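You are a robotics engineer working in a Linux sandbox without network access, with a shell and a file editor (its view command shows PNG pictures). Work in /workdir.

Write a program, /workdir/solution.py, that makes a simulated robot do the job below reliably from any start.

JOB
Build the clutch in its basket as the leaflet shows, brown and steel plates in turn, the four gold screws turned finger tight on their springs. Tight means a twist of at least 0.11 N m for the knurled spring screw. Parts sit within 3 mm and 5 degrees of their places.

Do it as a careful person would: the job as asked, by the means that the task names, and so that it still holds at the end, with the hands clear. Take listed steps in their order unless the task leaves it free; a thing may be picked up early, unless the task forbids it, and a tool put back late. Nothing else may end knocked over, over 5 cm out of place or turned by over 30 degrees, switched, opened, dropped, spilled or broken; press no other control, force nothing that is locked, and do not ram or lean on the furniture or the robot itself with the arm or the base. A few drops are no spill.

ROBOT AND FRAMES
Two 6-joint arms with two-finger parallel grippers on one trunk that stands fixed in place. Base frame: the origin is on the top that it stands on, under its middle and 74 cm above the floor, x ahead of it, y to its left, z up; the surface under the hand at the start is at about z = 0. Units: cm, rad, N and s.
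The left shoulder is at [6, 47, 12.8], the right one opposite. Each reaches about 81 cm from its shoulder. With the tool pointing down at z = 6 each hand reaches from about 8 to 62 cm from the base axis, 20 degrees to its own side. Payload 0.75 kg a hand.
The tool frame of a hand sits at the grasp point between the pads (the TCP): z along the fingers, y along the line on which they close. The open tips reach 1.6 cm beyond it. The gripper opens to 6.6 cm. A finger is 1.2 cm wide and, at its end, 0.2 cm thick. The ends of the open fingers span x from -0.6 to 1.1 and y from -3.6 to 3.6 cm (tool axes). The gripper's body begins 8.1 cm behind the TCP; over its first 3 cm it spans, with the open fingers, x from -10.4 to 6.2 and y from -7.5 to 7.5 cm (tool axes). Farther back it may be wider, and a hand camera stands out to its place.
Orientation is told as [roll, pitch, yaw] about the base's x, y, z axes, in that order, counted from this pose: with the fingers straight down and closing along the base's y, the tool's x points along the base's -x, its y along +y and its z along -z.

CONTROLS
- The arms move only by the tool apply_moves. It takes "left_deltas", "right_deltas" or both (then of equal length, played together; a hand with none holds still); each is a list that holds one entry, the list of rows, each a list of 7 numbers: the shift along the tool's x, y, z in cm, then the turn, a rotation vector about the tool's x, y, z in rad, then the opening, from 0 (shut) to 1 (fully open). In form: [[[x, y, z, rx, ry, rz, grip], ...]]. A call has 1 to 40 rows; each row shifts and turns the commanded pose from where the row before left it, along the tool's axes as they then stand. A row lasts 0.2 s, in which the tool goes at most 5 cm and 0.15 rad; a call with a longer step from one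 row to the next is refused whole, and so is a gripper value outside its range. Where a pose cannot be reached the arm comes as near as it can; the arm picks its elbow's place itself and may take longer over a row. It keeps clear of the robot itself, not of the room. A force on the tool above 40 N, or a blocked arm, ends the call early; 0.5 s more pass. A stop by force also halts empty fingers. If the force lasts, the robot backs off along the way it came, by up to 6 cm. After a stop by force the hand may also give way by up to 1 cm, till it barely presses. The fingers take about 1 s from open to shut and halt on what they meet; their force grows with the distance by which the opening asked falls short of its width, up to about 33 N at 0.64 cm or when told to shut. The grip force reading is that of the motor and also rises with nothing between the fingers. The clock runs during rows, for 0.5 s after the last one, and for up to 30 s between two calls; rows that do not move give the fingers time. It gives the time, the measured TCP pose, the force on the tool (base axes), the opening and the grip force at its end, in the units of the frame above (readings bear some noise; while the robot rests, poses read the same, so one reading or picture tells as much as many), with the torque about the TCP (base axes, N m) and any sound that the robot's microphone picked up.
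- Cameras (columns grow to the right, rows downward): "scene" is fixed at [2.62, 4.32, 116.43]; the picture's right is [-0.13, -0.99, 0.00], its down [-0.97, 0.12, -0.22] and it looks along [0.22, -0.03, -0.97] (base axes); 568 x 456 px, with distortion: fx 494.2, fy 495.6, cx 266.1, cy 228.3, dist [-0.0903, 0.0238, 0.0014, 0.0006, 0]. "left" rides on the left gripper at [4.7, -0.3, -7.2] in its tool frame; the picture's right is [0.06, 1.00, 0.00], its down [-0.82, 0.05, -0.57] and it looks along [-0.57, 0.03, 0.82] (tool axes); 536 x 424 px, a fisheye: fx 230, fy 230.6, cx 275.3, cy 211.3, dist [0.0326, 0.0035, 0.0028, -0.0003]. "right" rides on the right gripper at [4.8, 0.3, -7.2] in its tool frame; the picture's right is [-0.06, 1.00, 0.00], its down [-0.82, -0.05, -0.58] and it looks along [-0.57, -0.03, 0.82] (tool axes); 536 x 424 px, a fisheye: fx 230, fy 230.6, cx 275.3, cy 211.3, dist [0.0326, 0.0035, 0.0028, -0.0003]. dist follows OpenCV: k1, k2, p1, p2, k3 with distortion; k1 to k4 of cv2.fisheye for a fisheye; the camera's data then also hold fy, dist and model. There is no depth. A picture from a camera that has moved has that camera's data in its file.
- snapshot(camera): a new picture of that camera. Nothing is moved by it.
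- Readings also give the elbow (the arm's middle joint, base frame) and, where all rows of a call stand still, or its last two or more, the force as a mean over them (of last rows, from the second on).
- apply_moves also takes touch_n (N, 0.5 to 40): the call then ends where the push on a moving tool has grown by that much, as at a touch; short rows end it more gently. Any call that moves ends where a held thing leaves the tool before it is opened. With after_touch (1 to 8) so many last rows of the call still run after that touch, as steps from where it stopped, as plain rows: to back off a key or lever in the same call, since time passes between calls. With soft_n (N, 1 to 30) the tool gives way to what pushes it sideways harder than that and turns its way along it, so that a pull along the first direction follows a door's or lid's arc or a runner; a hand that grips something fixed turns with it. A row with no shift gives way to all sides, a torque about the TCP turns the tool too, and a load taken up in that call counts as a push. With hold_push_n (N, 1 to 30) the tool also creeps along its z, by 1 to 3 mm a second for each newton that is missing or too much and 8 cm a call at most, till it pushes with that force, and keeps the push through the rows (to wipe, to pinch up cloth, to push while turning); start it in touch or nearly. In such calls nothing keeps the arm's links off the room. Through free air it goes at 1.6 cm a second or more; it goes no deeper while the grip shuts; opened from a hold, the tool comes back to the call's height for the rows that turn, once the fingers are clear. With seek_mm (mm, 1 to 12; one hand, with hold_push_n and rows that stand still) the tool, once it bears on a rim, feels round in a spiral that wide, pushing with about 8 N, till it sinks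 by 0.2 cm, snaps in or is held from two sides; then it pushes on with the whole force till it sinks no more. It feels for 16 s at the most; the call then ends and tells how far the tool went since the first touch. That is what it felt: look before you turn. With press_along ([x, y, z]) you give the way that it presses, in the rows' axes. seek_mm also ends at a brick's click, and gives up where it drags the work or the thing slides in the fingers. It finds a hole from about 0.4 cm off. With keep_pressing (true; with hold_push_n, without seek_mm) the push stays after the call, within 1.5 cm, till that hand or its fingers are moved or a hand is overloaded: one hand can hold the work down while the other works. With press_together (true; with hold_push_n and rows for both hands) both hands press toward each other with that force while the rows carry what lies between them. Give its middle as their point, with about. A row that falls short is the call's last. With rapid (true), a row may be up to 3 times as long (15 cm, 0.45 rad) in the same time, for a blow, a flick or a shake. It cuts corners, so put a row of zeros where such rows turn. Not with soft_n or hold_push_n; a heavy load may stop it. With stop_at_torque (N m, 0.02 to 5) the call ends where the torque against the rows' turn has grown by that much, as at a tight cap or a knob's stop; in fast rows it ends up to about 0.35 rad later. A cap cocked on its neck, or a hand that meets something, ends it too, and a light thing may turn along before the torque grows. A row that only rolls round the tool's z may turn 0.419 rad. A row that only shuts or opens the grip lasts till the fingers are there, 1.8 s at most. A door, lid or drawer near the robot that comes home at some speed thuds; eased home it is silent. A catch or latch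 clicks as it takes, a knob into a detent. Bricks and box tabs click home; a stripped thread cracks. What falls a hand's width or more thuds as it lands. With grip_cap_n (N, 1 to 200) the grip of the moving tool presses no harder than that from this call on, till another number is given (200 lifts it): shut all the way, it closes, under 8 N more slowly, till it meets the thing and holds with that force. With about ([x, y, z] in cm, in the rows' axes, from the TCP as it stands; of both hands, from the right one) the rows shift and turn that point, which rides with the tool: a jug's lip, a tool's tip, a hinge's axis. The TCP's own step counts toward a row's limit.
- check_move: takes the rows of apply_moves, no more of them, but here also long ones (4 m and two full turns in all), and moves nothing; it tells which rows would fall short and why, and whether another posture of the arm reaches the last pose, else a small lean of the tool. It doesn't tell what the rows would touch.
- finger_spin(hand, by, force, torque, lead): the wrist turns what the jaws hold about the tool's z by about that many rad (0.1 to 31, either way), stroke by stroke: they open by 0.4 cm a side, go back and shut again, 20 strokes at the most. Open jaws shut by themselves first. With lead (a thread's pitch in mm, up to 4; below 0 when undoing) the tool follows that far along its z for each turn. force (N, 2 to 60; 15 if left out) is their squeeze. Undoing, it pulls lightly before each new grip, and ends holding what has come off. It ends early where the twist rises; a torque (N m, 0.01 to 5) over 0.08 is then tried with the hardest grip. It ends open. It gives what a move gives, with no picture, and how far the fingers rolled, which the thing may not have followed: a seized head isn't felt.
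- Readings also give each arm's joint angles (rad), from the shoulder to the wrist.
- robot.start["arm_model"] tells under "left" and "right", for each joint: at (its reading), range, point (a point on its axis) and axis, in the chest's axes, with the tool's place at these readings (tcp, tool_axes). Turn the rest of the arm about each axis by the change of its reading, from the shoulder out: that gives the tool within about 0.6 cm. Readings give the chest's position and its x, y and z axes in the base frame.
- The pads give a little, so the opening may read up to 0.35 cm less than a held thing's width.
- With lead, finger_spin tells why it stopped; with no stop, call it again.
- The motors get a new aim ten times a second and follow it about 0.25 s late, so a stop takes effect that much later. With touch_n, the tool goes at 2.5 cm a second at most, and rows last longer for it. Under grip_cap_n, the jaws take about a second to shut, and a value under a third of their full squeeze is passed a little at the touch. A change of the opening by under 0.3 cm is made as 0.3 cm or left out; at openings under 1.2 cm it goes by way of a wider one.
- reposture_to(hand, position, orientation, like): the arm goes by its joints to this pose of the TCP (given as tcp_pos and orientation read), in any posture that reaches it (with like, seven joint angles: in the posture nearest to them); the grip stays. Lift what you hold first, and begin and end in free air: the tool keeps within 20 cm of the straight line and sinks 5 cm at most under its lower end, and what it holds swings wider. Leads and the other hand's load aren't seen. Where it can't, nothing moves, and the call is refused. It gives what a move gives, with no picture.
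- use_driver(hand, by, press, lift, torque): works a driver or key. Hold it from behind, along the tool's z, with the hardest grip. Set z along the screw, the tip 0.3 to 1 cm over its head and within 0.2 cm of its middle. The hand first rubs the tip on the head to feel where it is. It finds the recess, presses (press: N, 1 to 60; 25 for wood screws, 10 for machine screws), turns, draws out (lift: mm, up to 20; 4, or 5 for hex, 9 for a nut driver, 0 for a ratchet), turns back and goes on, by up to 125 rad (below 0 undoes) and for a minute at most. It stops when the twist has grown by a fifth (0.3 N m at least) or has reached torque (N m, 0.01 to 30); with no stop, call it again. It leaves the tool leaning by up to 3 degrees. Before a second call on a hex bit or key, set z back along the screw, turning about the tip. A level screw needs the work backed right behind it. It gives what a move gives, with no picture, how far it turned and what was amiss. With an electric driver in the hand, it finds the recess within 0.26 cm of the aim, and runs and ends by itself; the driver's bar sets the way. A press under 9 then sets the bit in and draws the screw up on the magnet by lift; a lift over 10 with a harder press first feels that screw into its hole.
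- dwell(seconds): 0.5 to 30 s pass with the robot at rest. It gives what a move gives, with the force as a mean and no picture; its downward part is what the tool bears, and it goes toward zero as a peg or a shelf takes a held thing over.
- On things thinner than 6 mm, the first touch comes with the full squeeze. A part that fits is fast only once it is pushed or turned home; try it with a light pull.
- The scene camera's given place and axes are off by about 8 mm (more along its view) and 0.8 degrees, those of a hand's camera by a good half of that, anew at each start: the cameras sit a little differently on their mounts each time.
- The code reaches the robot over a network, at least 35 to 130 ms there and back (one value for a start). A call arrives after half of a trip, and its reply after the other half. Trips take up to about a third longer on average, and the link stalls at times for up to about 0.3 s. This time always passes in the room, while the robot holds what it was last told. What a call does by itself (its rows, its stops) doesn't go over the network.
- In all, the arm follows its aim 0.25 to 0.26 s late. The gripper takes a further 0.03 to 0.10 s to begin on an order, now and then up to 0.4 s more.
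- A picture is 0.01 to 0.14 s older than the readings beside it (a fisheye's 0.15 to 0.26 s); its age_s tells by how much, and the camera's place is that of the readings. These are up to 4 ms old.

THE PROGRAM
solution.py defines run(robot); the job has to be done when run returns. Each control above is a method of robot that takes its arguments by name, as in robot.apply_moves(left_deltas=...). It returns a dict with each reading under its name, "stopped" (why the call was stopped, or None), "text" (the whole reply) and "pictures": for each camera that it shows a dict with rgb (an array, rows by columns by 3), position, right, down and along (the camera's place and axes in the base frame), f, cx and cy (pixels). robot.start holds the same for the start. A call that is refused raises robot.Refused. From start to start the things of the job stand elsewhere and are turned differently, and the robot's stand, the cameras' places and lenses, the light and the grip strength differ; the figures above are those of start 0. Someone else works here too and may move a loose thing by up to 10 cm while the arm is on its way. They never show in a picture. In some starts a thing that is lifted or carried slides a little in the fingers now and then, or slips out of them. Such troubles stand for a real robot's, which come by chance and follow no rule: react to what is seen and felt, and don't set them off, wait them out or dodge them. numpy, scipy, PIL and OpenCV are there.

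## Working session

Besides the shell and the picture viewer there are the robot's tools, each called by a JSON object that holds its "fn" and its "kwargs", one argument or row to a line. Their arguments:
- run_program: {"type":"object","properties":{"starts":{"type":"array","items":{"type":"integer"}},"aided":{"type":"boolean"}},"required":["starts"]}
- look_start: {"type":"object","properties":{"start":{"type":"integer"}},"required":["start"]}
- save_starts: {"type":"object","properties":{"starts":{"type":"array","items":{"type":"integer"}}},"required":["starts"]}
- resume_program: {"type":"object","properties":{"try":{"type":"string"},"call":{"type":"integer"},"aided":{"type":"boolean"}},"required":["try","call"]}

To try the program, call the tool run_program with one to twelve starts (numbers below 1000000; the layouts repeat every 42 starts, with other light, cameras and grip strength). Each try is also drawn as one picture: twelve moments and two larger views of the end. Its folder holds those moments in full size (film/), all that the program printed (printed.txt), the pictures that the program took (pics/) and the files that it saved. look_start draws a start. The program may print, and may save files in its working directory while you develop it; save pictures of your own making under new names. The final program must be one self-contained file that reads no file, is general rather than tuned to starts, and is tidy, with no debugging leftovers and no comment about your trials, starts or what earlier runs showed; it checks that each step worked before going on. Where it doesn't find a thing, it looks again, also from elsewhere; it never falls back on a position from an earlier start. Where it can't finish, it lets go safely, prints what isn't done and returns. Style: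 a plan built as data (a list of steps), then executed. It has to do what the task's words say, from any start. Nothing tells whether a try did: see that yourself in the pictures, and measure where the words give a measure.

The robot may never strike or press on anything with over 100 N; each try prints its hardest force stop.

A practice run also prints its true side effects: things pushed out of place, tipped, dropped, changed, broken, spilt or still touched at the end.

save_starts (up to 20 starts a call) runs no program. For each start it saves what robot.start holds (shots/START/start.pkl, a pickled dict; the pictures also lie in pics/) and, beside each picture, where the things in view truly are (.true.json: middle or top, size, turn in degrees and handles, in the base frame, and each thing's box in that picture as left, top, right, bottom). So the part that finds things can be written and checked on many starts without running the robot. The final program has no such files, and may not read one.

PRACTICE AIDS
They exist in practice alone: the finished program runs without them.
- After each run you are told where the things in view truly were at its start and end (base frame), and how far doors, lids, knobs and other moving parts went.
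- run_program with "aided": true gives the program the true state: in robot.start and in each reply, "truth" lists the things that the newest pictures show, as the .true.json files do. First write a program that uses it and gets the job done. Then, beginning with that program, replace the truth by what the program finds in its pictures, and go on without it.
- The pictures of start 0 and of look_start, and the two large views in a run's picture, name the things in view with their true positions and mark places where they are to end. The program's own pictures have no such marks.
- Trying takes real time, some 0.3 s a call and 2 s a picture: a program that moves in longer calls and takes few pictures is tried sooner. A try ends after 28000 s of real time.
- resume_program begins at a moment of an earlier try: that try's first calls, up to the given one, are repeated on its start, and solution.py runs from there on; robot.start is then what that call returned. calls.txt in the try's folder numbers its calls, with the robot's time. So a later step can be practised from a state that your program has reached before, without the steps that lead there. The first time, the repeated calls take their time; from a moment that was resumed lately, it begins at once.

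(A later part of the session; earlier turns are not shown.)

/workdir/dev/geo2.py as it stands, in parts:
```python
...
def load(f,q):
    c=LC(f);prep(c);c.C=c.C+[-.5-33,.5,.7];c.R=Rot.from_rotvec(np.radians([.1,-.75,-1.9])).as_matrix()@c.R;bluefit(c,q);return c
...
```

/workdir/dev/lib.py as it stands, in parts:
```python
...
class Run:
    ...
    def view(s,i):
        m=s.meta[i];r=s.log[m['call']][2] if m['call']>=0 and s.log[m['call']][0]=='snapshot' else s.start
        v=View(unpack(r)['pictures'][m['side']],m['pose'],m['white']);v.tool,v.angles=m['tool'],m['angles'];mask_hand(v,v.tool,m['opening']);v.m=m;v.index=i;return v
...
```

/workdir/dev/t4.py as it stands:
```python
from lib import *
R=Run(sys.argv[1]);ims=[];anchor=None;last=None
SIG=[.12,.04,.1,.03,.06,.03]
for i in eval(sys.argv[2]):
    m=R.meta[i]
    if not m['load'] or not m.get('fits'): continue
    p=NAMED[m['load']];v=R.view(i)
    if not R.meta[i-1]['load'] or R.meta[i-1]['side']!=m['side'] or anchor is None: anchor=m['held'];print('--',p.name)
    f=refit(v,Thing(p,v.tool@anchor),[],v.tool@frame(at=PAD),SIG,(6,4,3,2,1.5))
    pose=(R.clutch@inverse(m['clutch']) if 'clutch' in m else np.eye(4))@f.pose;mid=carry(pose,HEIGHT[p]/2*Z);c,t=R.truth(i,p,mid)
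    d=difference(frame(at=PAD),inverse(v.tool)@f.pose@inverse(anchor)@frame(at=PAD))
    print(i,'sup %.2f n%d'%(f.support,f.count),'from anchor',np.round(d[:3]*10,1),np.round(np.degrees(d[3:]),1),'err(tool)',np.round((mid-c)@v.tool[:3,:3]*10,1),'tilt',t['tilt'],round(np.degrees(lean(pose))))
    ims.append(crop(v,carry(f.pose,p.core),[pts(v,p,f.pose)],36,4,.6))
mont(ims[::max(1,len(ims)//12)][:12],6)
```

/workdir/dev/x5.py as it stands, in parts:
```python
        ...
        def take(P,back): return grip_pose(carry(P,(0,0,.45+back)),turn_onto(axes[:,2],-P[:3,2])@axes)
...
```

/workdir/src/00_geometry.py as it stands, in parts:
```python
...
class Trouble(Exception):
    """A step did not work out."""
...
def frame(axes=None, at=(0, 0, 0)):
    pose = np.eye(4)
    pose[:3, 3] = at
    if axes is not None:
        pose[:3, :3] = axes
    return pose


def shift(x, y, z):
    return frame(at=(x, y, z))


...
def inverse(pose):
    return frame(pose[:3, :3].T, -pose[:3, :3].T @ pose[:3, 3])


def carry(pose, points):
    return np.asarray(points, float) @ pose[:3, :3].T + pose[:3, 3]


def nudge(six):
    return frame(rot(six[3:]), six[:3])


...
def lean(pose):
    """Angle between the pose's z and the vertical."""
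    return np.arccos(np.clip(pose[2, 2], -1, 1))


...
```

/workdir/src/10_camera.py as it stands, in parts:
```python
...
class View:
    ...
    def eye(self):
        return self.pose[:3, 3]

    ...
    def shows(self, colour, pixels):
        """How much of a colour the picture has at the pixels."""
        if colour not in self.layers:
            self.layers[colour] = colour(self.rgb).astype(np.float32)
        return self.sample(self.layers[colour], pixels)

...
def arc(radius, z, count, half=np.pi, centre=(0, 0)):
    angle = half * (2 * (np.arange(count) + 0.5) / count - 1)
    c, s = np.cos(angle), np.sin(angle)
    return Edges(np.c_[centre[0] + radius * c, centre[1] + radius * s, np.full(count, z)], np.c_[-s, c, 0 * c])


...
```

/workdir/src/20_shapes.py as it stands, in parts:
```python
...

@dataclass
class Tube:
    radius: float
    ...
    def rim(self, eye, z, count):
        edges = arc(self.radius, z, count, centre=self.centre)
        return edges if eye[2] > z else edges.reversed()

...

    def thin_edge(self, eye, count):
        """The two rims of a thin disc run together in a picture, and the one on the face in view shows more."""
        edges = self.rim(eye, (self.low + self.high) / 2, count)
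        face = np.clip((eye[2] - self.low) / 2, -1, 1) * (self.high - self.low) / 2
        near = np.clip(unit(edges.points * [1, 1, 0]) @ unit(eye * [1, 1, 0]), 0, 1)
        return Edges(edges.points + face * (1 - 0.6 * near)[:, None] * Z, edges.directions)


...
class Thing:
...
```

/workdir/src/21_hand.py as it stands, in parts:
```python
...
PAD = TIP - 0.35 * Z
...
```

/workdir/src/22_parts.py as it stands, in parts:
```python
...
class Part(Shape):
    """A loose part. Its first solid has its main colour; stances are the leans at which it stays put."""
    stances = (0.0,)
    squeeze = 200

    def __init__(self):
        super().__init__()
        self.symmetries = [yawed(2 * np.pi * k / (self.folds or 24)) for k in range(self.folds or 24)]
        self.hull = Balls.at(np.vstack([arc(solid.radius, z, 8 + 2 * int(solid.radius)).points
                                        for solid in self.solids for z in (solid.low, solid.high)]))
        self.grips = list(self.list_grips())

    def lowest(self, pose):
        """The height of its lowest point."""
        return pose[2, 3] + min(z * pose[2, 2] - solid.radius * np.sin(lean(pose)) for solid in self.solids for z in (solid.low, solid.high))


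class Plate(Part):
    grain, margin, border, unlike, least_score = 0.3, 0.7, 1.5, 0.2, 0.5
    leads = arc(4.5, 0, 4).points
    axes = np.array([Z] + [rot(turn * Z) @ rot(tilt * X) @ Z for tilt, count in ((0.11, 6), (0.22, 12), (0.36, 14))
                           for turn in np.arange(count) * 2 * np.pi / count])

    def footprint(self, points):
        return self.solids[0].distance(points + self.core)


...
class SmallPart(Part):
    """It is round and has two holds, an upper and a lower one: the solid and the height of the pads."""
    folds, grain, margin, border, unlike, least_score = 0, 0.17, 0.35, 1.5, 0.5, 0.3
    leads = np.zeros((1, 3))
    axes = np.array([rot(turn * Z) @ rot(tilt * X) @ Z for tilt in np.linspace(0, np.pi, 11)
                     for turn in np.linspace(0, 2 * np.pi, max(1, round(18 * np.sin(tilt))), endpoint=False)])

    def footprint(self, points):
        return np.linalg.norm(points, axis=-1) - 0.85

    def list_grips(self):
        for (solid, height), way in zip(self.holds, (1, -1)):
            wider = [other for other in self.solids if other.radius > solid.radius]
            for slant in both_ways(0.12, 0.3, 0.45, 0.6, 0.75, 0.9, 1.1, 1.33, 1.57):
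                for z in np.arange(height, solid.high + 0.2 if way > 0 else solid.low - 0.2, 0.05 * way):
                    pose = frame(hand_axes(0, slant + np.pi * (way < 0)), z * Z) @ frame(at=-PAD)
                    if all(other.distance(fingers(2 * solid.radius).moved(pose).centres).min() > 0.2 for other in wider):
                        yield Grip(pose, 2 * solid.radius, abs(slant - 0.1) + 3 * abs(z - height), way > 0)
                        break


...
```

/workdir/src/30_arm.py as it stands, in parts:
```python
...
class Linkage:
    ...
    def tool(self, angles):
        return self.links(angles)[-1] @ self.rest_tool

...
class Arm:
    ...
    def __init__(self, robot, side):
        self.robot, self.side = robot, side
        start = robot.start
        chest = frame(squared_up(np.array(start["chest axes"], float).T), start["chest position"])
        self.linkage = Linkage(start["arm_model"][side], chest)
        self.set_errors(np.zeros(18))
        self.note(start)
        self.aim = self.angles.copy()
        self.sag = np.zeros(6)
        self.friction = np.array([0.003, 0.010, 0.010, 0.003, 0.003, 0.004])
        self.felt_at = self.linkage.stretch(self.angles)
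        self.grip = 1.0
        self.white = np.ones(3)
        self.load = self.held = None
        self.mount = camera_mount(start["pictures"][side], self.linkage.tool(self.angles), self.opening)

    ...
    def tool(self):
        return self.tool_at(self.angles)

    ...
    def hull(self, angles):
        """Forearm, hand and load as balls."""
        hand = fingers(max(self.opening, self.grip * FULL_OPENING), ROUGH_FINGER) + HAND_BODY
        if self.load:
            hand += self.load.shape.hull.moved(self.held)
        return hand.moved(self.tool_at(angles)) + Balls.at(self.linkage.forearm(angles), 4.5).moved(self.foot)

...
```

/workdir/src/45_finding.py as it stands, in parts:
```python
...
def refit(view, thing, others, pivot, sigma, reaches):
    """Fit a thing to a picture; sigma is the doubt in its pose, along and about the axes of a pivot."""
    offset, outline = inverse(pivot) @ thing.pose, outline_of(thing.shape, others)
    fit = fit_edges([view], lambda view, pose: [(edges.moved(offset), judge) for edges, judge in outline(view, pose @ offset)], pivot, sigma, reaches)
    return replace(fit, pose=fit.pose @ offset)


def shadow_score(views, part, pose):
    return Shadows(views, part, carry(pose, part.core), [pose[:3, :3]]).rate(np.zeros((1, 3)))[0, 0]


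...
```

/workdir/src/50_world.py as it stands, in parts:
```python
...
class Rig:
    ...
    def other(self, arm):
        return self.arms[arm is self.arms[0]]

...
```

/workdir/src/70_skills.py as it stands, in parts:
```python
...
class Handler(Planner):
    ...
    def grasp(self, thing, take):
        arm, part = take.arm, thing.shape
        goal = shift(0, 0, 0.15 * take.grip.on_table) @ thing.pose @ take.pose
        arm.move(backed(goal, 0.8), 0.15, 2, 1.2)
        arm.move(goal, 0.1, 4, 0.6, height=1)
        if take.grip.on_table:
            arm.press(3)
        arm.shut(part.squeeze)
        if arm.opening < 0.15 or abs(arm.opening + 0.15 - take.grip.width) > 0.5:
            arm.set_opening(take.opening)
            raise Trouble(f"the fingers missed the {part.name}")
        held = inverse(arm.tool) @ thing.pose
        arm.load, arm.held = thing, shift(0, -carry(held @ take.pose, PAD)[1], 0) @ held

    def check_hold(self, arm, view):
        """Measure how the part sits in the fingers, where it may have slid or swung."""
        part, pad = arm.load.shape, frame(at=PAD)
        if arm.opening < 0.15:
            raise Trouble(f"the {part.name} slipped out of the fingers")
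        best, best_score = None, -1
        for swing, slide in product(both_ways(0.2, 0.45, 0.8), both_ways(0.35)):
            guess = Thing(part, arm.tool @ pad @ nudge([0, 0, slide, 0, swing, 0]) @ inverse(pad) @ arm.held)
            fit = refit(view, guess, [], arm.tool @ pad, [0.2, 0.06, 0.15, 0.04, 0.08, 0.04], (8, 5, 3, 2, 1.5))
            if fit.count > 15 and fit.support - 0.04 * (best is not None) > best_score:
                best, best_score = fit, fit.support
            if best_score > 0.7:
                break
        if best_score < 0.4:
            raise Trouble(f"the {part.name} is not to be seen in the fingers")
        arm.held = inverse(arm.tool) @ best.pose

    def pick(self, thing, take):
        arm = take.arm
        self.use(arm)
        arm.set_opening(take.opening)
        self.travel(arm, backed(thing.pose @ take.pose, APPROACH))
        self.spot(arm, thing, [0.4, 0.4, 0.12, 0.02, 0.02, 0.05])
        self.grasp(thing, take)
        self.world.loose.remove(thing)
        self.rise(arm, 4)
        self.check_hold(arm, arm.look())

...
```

View /workdir/dev/a.png

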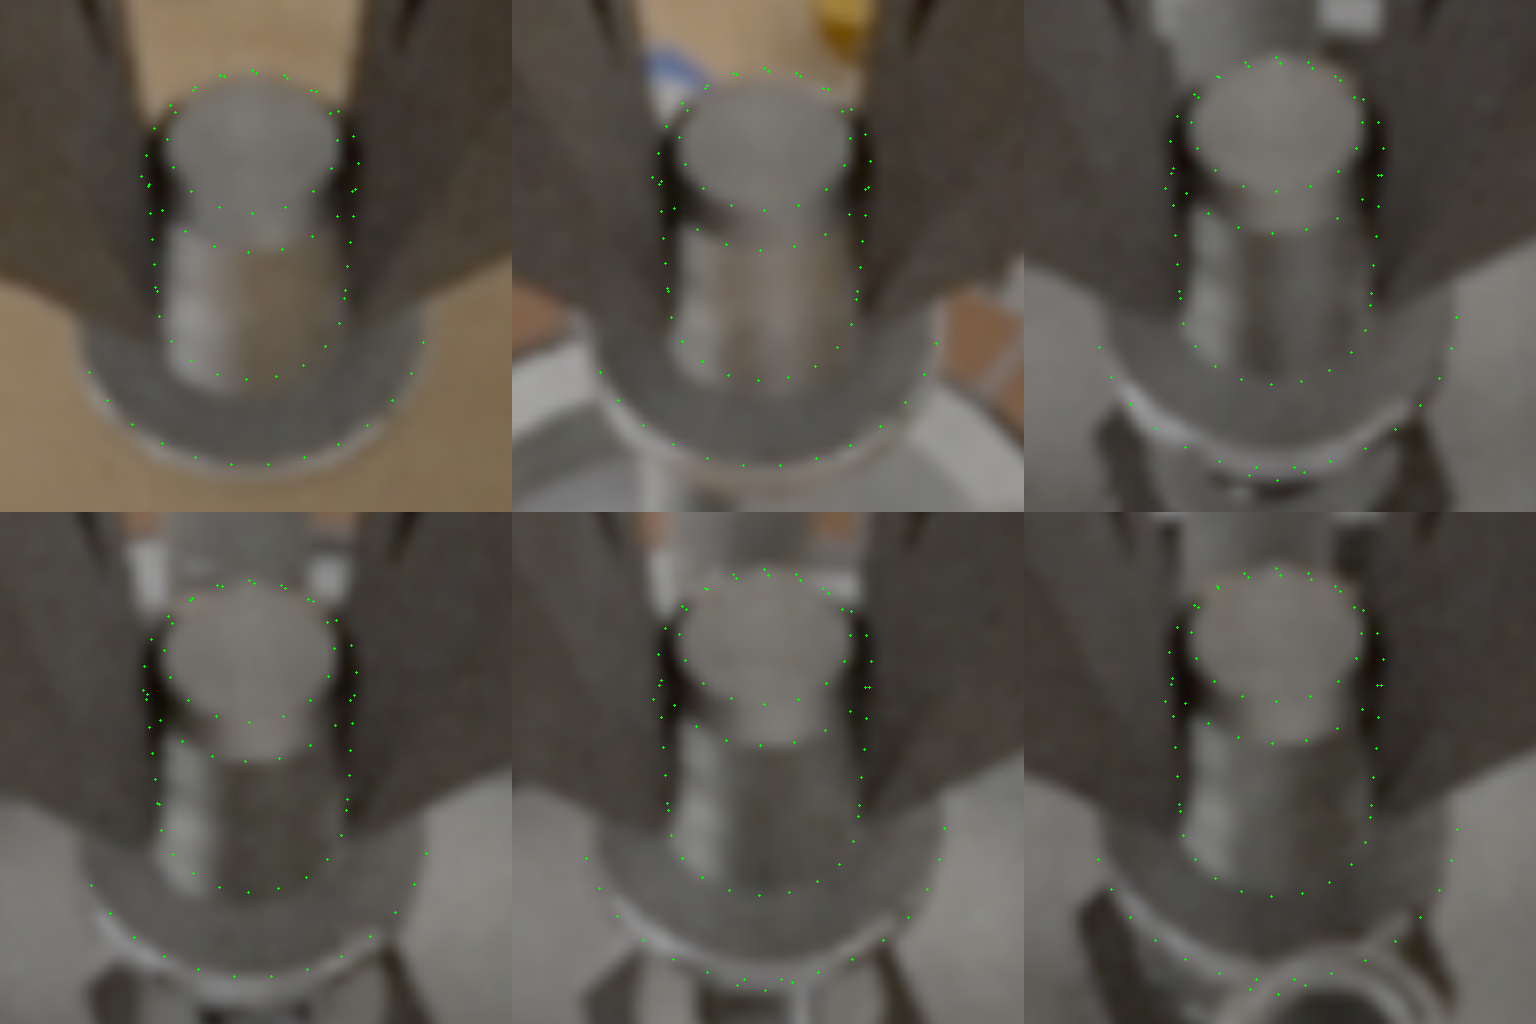

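```bash
cd /workdir; python - <<'E'
import os;os.chdir('/workdir')
def sub(f,a,b,n=1):
    s=open(f).read(); assert s.count(a)>=1,(f,a); open(f,'w').write(s.replace(a,b) if n==0 else s.replace(a,b,n))
s=open('src/20_shapes.py').read();a=s.index('    def thin_edge');b=s.index('@dataclass\nclass Lugs')
s=s[:a]+'''    def thin_edges(self, eye, count):
        """From afar the rims of a thin disc run together, and only that of the face in view shows."""
        face, back = (self.high, self.low) if eye[2] > self.high else (self.low, self.high)
        if (self.high - self.low) * np.hypot(*eye[:2]) / np.sum((eye - face * Z) ** 2) < 0.009:
            return self.rim(eye, face, count)
        return self.rim(eye, face, count) + self.rim(eye, back, count)


'''+s[b:]
open('src/20_shapes.py','w').write(s)
sub('src/22_parts.py','thin_edge(','thin_edges(',0)
s=open('src/70_skills.py').read();a=s.index('    def check_hold');b=s.index('    def pick')
s=s[:a]+'''    def check_hold(self, arm, view):
        """Measure how the part sits in the fingers, where it may have slid or swung."""
        part = arm.load.shape
        if arm.opening < 0.15:
            raise Trouble(f"the {part.name} slipped out of the fingers")
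        fit = fit_held(view, part, arm.grasped, 1, 1)
        if fit.support < part.clear_support:
            fit = max(fit, fit_held(view, part, arm.grasped, 4, 8), key=lambda other: other.support - 0.06 * (other is not fit))
        if fit.support < 0.4:
            raise Trouble(f"the {part.name} is not to be seen in the fingers")
        arm.held = inverse(arm.tool) @ fit.pose
        if np.abs(carry(arm.held, part.hull.centres) - carry(arm.grasped, part.hull.centres)).max() > 0.18:
            arm.grasped = arm.held

'''+s[b:]
s=s.replace('''        arm.load, arm.held = thing, shift(0, -carry(held @ take.pose, PAD)[1], 0) @ held
''','''        arm.load = thing
        arm.held = arm.grasped = shift(0, -carry(held @ take.pose, PAD)[1], 0) @ held
''')
open('src/70_skills.py','w').write(s)
sub('src/30_arm.py','        self.load = self.held = None\n        self.mount','        self.load = self.held = self.grasped = None\n        self.mount')
sub('src/30_arm.py','        self.load = self.held = None\n','        self.load = self.held = self.grasped = None\n')
sub('src/45_finding.py','''def shadow_score(views, part, pose):''','''def fit_held(view, part, held, slides, swings):
    """The best fit of a part in the fingers, tried up to some steps of sliding and swinging from where it was held."""
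    pad = view.tool @ frame(at=PAD)
    fits = []
    for slide, swing in product(range(-slides, slides + 1), range(-swings, swings + 1)):
        guess = Thing(part, pad @ nudge([0.1 * slide, 0, 0.05 * slide, 0, 0.065 * swing, 0]) @ frame(at=-PAD) @ held)
        fit = refit(view, guess, [], pad, [0.12, 0.04, 0.07 + 0.04 * slides, 0.03, 0.06, 0.03], part.reaches)
        fits.append((fit.support * min(1, fit.count / 30) - 0.01 * np.hypot(slide, swing), fit))
    return max(fits, key=lambda entry: entry[0])[1]


def shadow_score(views, part, pose):''')
sub('src/22_parts.py','''    leads = arc(4.5, 0, 4).points
''','''    leads, reaches = arc(4.5, 0, 4).points, (8, 5, 3, 2, 1.5)
''')
sub('src/22_parts.py','''    leads = np.zeros((1, 3))
''','''    leads, reaches = np.zeros((1, 3)), (2.5, 2, 1.5)
''')
sub('src/22_parts.py','''    squeeze = 200
''','''    squeeze, clear_support = 200, 0.6
''')
sub('dev/t4.py','f=refit(v,Thing(p,v.tool@anchor),[],v.tool@frame(at=PAD),SIG,(6,4,3,2,1.5))','t0=time.time();f=fit_held(v,p,anchor,*eval(sys.argv[3]));dt=time.time()-t0')
sub('dev/t4.py',"round(np.degrees(lean(pose))))","round(np.degrees(lean(pose))),'%.2fs'%dt)")
E
cd dev; python t4.py 021 "list(range(90,99))+list(range(121,128))+list(range(54,62))+list(range(112,117))" 1,1; python t4.py 021 "[90,91,95,121,127,54,55]" 4,8
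```

```text
-- lifter
90 sup 0.74 n87 from anchor [-0.8 -0.1  0.1] [ 0.2 -2.2 -0. ] err(tool) [-5.1 -0.3 -0.7] tilt 1 4 0.06s
91 sup 0.75 n92 from anchor [-0.2 -0.1 -0.1] [ 0.7  2.4 -0.1] err(tool) [ 0.2 -0.   0.4] tilt 3 4 0.05s
92 sup 0.78 n87 from anchor [-1.  -0.2  0.6] [ 1.3 -2.  -0. ] err(tool) [-1.2 -0.5  0.3] tilt 9 6 0.05s
93 sup 0.72 n85 from anchor [-0.7 -0.2 -0.1] [ 1.  -2.8  0. ] err(tool) [-1.2 -0.7 -0. ] tilt 3 2 0.05s
94 sup 0.75 n88 from anchor [-0.5 -0.1 -0.3] [ 0.5 -1.6 -0.1] err(tool) [-1.3 -0.3  0.1] tilt 2 1 0.05s
95 sup 0.73 n85 from anchor [-0.6 -0.2 -0.5] [ 1.2 -3.   0. ] err(tool) [-1.7 -0.2 -0.4] tilt 1 5 0.06s
96 sup 0.73 n92 from anchor [-0.  -0.  -0.7] [-0.1  1.3  0. ] err(tool) [-0.5 -0.5 -0.9] tilt 4 4 0.06s
97 sup 0.74 n92 from anchor [-0.   0.  -0.7] [-0.1  1.5  0. ] err(tool) [-0.7 -0.2 -0.4] tilt 4 4 0.05s
98 sup 0.75 n88 from anchor [-0.5 -0.  -0.4] [ 0.1 -1.5  0. ] err(tool) [-1.7 -0.4 -0.4] tilt 4 6 0.05s
-- spring
121 sup 0.89 n53 from anchor [-1.2 -0.   0.6] [ 0.1 -0.3  0. ] err(tool) [-1.5 -0.6  0.8] tilt 1 1 0.05s
122 sup 0.91 n53 from anchor [-1.1  0.   0.5] [ 0.1 -0.4 -0. ] err(tool) [-0.6 -0.1 -0.2] tilt 8 8 0.05s
123 sup 0.83 n53 from anchor [-1.1  0.   0.6] [ 0.2 -0.3 -0. ] err(tool) [-1.  -0.3 -0.2] tilt 9 9 0.05s
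124 sup 0.89 n53 from anchor [-1.1 -0.   0.5] [ 0.2 -0.6 -0. ] err(tool) [-0.8 -0.1  0.2] tilt 9 9 0.05s
125 sup 0.91 n53 from anchor [-1.1  0.   0.6] [ 0.5 -0.3 -0.1] err(tool) [-1.2 -0.2 -0.1] tilt 9 9 0.05s
126 sup 0.85 n53 from anchor [-1.1  0.   0.6] [ 0.2 -0.3 -0. ] err(tool) [-0.8  0.6  0.2] tilt 9 9 0.05s
127 sup 0.80 n54 from anchor [-0.6 -0.  -2. ] [  0.6 -13.6   0.1] err(tool) [-0.1 -0.1 -0.2] tilt 22 23 0.06s
-- steel plate
54 sup 0.70 n76 from anchor [-0.1  0.1  0.7] [-1.5 -2.1  0.5] err(tool) [-2.4 -0.3 -0. ] tilt 0 1 0.11s
55 sup 0.81 n74 from anchor [-0.9  0.2  0.4] [-1.1 -0.7 -0.1] err(tool) [-1.2  0.8 -0.1] tilt 3 2 0.10s
56 sup 0.84 n76 from anchor [ 0.3 -0.  -0.3] [-0.7 -1.   0.6] err(tool) [-0.6 -0.3  0.8] tilt 3 2 0.10s
57 sup 0.82 n76 from anchor [-0.8 -0.1 -0.4] [-0.5 -0.2  0.1] err(tool) [-1.2 -0.2  0.8] tilt 2 2 0.10s
58 sup 0.86 n77 from anchor [ 0.2 -0.1 -0.2] [-0.4 -0.5  0.5] err(tool) [-0.5 -0.3 -0. ] tilt 1 1 0.10s
59 sup 0.86 n76 from anchor [ 0.3 -0.1 -0. ] [-0.7 -1.2  0.6] err(tool) [ 0.1 -0.1  0.8] tilt 1 0 0.11s
60 sup 0.82 n76 from anchor [ 0.2 -0.  -0. ] [-0.8 -1.4  0.5] err(tool) [0.1 0.  0.6] tilt 1 0 0.11s
61 sup 0.84 n76 from anchor [ 0.3 -0.  -0.3] [-0.6 -1.   0.6] err(tool) [ 0.1 -0.3  0.8] tilt 1 1 0.10s
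-- pressure plate
112 sup 0.74 n125 from anchor [-0.6  0.1 -0.1] [-0.2 -0.2 -0.3] err(tool) [0.3 1.  0.1] tilt 1 1 0.17s
113 sup 0.78 n125 from anchor [-0.   0.1 -1.2] [-0.3  0.4 -0.3] err(tool) [-0.7 -0.4 -1.2] tilt 1 1 0.16s
114 sup 0.85 n125 from anchor [-0.   0.1 -1.1] [-0.2  0.2 -0.1] err(tool) [-0.7 -0.6 -0.7] tilt 1 1 0.16s
115 sup 0.83 n125 from anchor [-0.1  0.1 -1.2] [-0.2  0.3 -0.2] err(tool) [-0.5  0.2 -0.5] tilt 1 0 0.16s
116 sup 0.77 n124 from anchor [-0.1  0.  -1.1] [ 0.1 -2.6 -0. ] err(tool) [ 0.1 -0.4 -0.4] tilt 2 2 0.16s
-- lifter
90 sup 0.73 n86 from anchor [-0.8 -0.1  0.1] [ 0.2 -2.8  0. ] err(tool) [-5.3 -0.3 -0.6] tilt 1 4 0.84s
91 sup 0.76 n92 from anchor [-0.2 -0.1 -0.1] [ 0.7  2.3 -0.1] err(tool) [ 0.2 -0.   0.4] tilt 3 4 0.85s
95 sup 0.74 n85 from anchor [-0.5 -0.2 -0.6] [ 1.2 -3.  -0. ] err(tool) [-1.7 -0.2 -0.5] tilt 1 5 0.85s
-- spring
121 sup 0.89 n53 from anchor [-1.3 -0.   1. ] [ 0.1 -0.1  0. ] err(tool) [-1.6 -0.6  1.2] tilt 1 1 0.83s
127 sup 0.84 n55 from anchor [-0.1 -0.1 -2.8] [  0.9 -13.9   0.1] err(tool) [ 0.3 -0.2 -1. ] tilt 22 23 0.89s
-- steel plate
54 sup 0.72 n75 from anchor [-0.2  0.2  0.6] [-1.6 -2.4  0.4] err(tool) [-2.4 -0.3 -0.1] tilt 0 2 1.78s
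55 sup 0.84 n74 from anchor [-0.9  0.2  0.4] [-1.1 -0.6 -0.1] err(tool) [-1.2  0.8 -0.1] tilt 3 3 1.79s
```

```bash
cd /workdir; ls; wc -l src/*.py dev/x*.py; cat src/70_skills.py
```

```text
dev
pics
runs
shots
solution.py
src
start0
   123 src/00_geometry.py
   173 src/10_camera.py
    58 src/15_colours.py
   176 src/20_shapes.py
    73 src/21_hand.py
   155 src/22_parts.py
    91 src/25_clutch.py
   278 src/30_arm.py
    73 src/40_calibration.py
   195 src/45_finding.py
   118 src/50_world.py
   166 src/55_lookout.py
   196 src/60_planning.py
   193 src/70_skills.py
   108 src/80_building.py
    28 src/90_plan.py
    43 dev/x1.py
    17 dev/x2.py
    24 dev/x3.py
    37 dev/x4.py
    53 dev/x5.py
    28 dev/x6.py
    25 dev/x7.py
    21 dev/xbase.py
     8 dev/xexp.py
    87 dev/xl.py
    24 dev/xs.py
  2571 total
# ---------------------------------------------------------------- handling the parts

class Handler(Planner):
    """Takes parts up, passes them on and lays them down."""

    def spot(self, arm, thing, doubt):
        """Bring a thing's pose up to date from the hand that is about to take it."""
        view = arm.look()
        fit = refit(view, thing, self.world.besides(thing), frame(at=thing.core), doubt, (12, 8, 5, 3, 2, 1.5))
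        if fit.support + 2 * shadow_score([view], thing.shape, fit.pose) < 1.2:
            raise Trouble(f"the {thing.shape.name} is not where it was")
        thing.pose = fit.pose

    def grasp(self, thing, take):
        arm, part = take.arm, thing.shape
        goal = shift(0, 0, 0.15 * take.grip.on_table) @ thing.pose @ take.pose
        arm.move(backed(goal, 0.8), 0.15, 2, 1.2)
        arm.move(goal, 0.1, 4, 0.6, height=1)
        if take.grip.on_table:
            arm.press(3)
        arm.shut(part.squeeze)
        if arm.opening < 0.15 or abs(arm.opening + 0.15 - take.grip.width) > 0.5:
            arm.set_opening(take.opening)
            raise Trouble(f"the fingers missed the {part.name}")
        held = inverse(arm.tool) @ thing.pose
        arm.load = thing
        arm.held = arm.grasped = shift(0, -carry(held @ take.pose, PAD)[1], 0) @ held

    def check_hold(self, arm, view):
        """Measure how the part sits in the fingers, where it may have slid or swung."""
        part = arm.load.shape
        if arm.opening < 0.15:
            raise Trouble(f"the {part.name} slipped out of the fingers")
        fit = fit_held(view, part, arm.grasped, 1, 1)
        if fit.support < part.clear_support:
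            fit = max(fit, fit_held(view, part, arm.grasped, 4, 8), key=lambda other: other.support - 0.06 * (other is not fit))
        if fit.support < 0.4:
            raise Trouble(f"the {part.name} is not to be seen in the fingers")
        arm.held = inverse(arm.tool) @ fit.pose
        if np.abs(carry(arm.held, part.hull.centres) - carry(arm.grasped, part.hull.centres)).max() > 0.18:
            arm.grasped = arm.held

    def pick(self, thing, take):
        arm = take.arm
        self.use(arm)
        arm.set_opening(take.opening)
        self.travel(arm, backed(thing.pose @ take.pose, APPROACH))
        self.spot(arm, thing, [0.4, 0.4, 0.12, 0.02, 0.02, 0.05])
        self.grasp(thing, take)
        self.world.loose.remove(thing)
        self.rise(arm, 4)
        self.check_hold(arm, arm.look())

    def hand_over(self, giver, pose, take):
        thing, taker = giver.load, take.arm
        self.travel(giver, pose @ inverse(giver.held))
        self.check_hold(giver, giver.look())
        thing.pose = giver.tool @ giver.held
        taker.set_opening(take.opening)
        self.travel(taker, backed(thing.pose @ take.pose, 6))
        for back, doubt in ((3, 0.4), (1, 0.2)):
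            taker.move(backed(thing.pose @ take.pose, back), 0.2, 2)
            self.spot(taker, thing, [doubt] * 3 + [0.02] * 3)
        self.grasp(thing, take)
        giver.let_go(1.6)
        giver.move(backed(giver.tool, 6), 1, 1, 1.5)
        self.use(taker)
        self.check_hold(taker, taker.look())

    def put_down(self, arm, pose):
        thing = arm.load
        self.use(arm)
        self.travel(arm, backed(pose @ inverse(arm.held), APPROACH))
        self.check_hold(arm, arm.look())
        for height in (0.9, 0.1):
            arm.move(shift(0, 0, height) @ pose @ inverse(arm.held), 0.1, 3, 0.8, height=1)
        thing.pose = pose
        arm.let_go(1.4)
        self.world.loose.append(thing)
        arm.move(backed(arm.tool, APPROACH), 1, 1, 1.2)

    def riders(self, thing):
        """The small parts that would be knocked if a plate were lifted."""
        sweep = lattice([0], [0], np.arange(0.5, 4, 0.2)).reshape(-1, 1, 3)
        return [other for other in self.world.loose if isinstance(thing.shape, Plate) and isinstance(other.shape, SmallPart)
                and thing.distance(other.rims - sweep).min() < 0.12]


class Fitter(Handler):
    """Puts the parts into the clutch."""

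    def sight_clutch(self, view, *more):
        """The clutch's pose as this camera has it."""
        fit = fit_edges([view], outline_of(CLUTCH, [*self.world.built, *more]), self.world.clutch.pose, [0.3] * 3 + [0.01] * 3, (6, 4, 2, 1.5))
        if fit.support < 0.5:
            raise Trouble("the clutch does not show clearly")
        return fit.pose

    def sight_load(self, arm):
        view = arm.look()
        self.check_hold(arm, view)
        return self.sight_clutch(view, Thing(arm.load.shape, arm.tool @ arm.held))

    def lower(self, arm, step, turn):
        """Line the held part up over its guide and lower it; tells whether it has gone in."""
        def go(z, within, tries):
            return arm.move(clutch @ step.at(z) @ turn @ inverse(arm.held), within, tries, 0.5, carry(arm.held, step.part.leads), 0.4)

        for _ in range(7):
            clutch = self.sight_load(arm)
            if go(step.entry + HOVER, step.play, 0):
                break
            go(step.entry + HOVER, 0.8 * step.play, 3)
        cost, way = self.placing(arm, step, inverse(arm.held), arm.opening, [turn])
        if way is None:
            raise Trouble(f"the {step.name} sits badly in the fingers")
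        release = way[1]
        if not go(max(release, step.entry - 0.45), 0.14, 2) and release < step.entry - 0.45 or step.part is SCREW:
            arm.press(6, seek_mm=3)
        if (inverse(clutch) @ arm.tool @ arm.held)[2, 3] > step.entry - 0.2 > release + 0.2:
            return False
        if (inverse(clutch) @ arm.tool @ arm.held)[2, 3] > release + 0.2 and step.part is not SCREW:
            go(release, 0.15, 2)
        off = difference(self.sight_load(arm) @ step.at(release) @ turn, arm.tool @ arm.held)
        return np.hypot(*off[:2]) < 0.22 and off[2] < step.slack and np.hypot(*off[3:5]) < 0.12

    def settled(self, view, step, turn):
        """Where the part has come to rest on its way to the seat, in the clutch's frame; None if it is not there."""
        clutch = self.sight_clutch(view, Thing(step.part, self.world.clutch.pose @ step.at(step.seat[2]) @ turn))
        others = [Thing(CLUTCH, clutch)] + [Thing(thing.shape, clutch @ inverse(self.world.clutch.pose) @ thing.pose) for thing in self.world.built]
        fits = [refit(view, thing, others, frame(at=thing.core), [0.08, 0.08, 0.3, 0.04, 0.04, 0.03], (5, 3, 2, 1.5))
                for thing in (Thing(step.part, clutch @ step.at(z) @ turn) for z in np.arange(step.seat[2], step.entry + 0.4, 0.4))]
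        best = max(fits, key=lambda fit: fit.support + 0.08 * (fit is fits[0]))
        return inverse(clutch) @ best.pose if best.support > 0.45 else None

    def insert(self, arm, step, turn):
        thing, world = arm.load, self.world
        self.use(arm)
        self.travel(arm, world.clutch.pose @ step.at(step.over) @ turn @ inverse(arm.held))
        for _ in range(3):
            if self.lower(arm, step, turn):
                break
            self.rise(arm, step.entry + 1.2 - (arm.tool @ arm.held)[2, 3])
        else:
            raise Trouble(f"the {step.name} does not go in")
        arm.let_go(LET_GO)
        self.rise(arm, 5)
        arm.set_opening(FULL_OPENING)
        rest = self.settled(arm.look(), step, turn)
        if rest is None:
            raise Trouble(f"the {step.name} is not in its place")
        thing.pose = world.clutch.pose @ rest
        if rest[2, 3] > step.seat[2] + 0.3 or np.sin(lean(rest)) > 0.09:
            world.loose.append(thing)
            raise Trouble(f"the {step.name} has not gone home")
        thing.pose = world.clutch.pose @ step.at(step.seat[2]) @ turn
        world.built.append(thing)

    def tighten(self, step):
        """Turn a screw stroke by stroke, till the fingers slip on it against more than the twist that is asked."""
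        world = self.world
        screw = min((thing for thing in world.built if thing.shape is SCREW), key=lambda thing: apart(thing.pose, world.clutch.pose @ step.at(0)))
        axis = TIP * [1, 0, 0]

        def over_head(clutch, azimuth, tips):
            return frame(turn_onto(Z, clutch[:3, 2]) @ hand_axes(azimuth), carry(clutch @ step.at(tips), (0, 0, 0))) @ frame(at=-TIP)

        def wound_back(arm):
            angles = arm.solve(over_head(world.clutch.pose, arm.bearing(screw.core), screw.pose[2, 3]))
            return arm.bearing(screw.core) + angles[5] + STROKE / 2

        arm = min(self.arms, key=lambda arm: arm.strain(over_head(world.clutch.pose, arm.bearing(screw.core), step.tight + 3)))
        self.use(arm)
        arm.set_opening(2.8)
        azimuth, twists, depth = wound_back(arm), [], 0.4
        self.travel(arm, over_head(world.clutch.pose, azimuth, screw.pose[2, 3] + 2.2))
        for stroke in range(16):
            clutch = self.sight_clutch(arm.look())
            arm.move(over_head(clutch, azimuth, screw.pose[2, 3] + depth), 0.1, 4, 0.7)
            arm.shut(SCREW.squeeze)
            if not 1.2 < arm.opening < 2.0:
                arm.set_opening(2.8)
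                raise Trouble(f"the fingers missed {step.name}")
            twists.append(arm.roll(STROKE, axis))
            arm.let_go(1.3)
            screw.pose[2, 3] = max(step.tight, screw.pose[2, 3] - 0.1 * STROKE / (2 * np.pi))
            arm.move(over_head(clutch, azimuth - STROKE, screw.pose[2, 3] + 0.5), 0.25, 2, 0.7)
            free = arm.roll(-STROKE, axis)
            if twists[-1] - free > step.twist:
                break
        else:
            raise Trouble(f"{step.name} does not get tight")
        self.rise(arm, 4)
```

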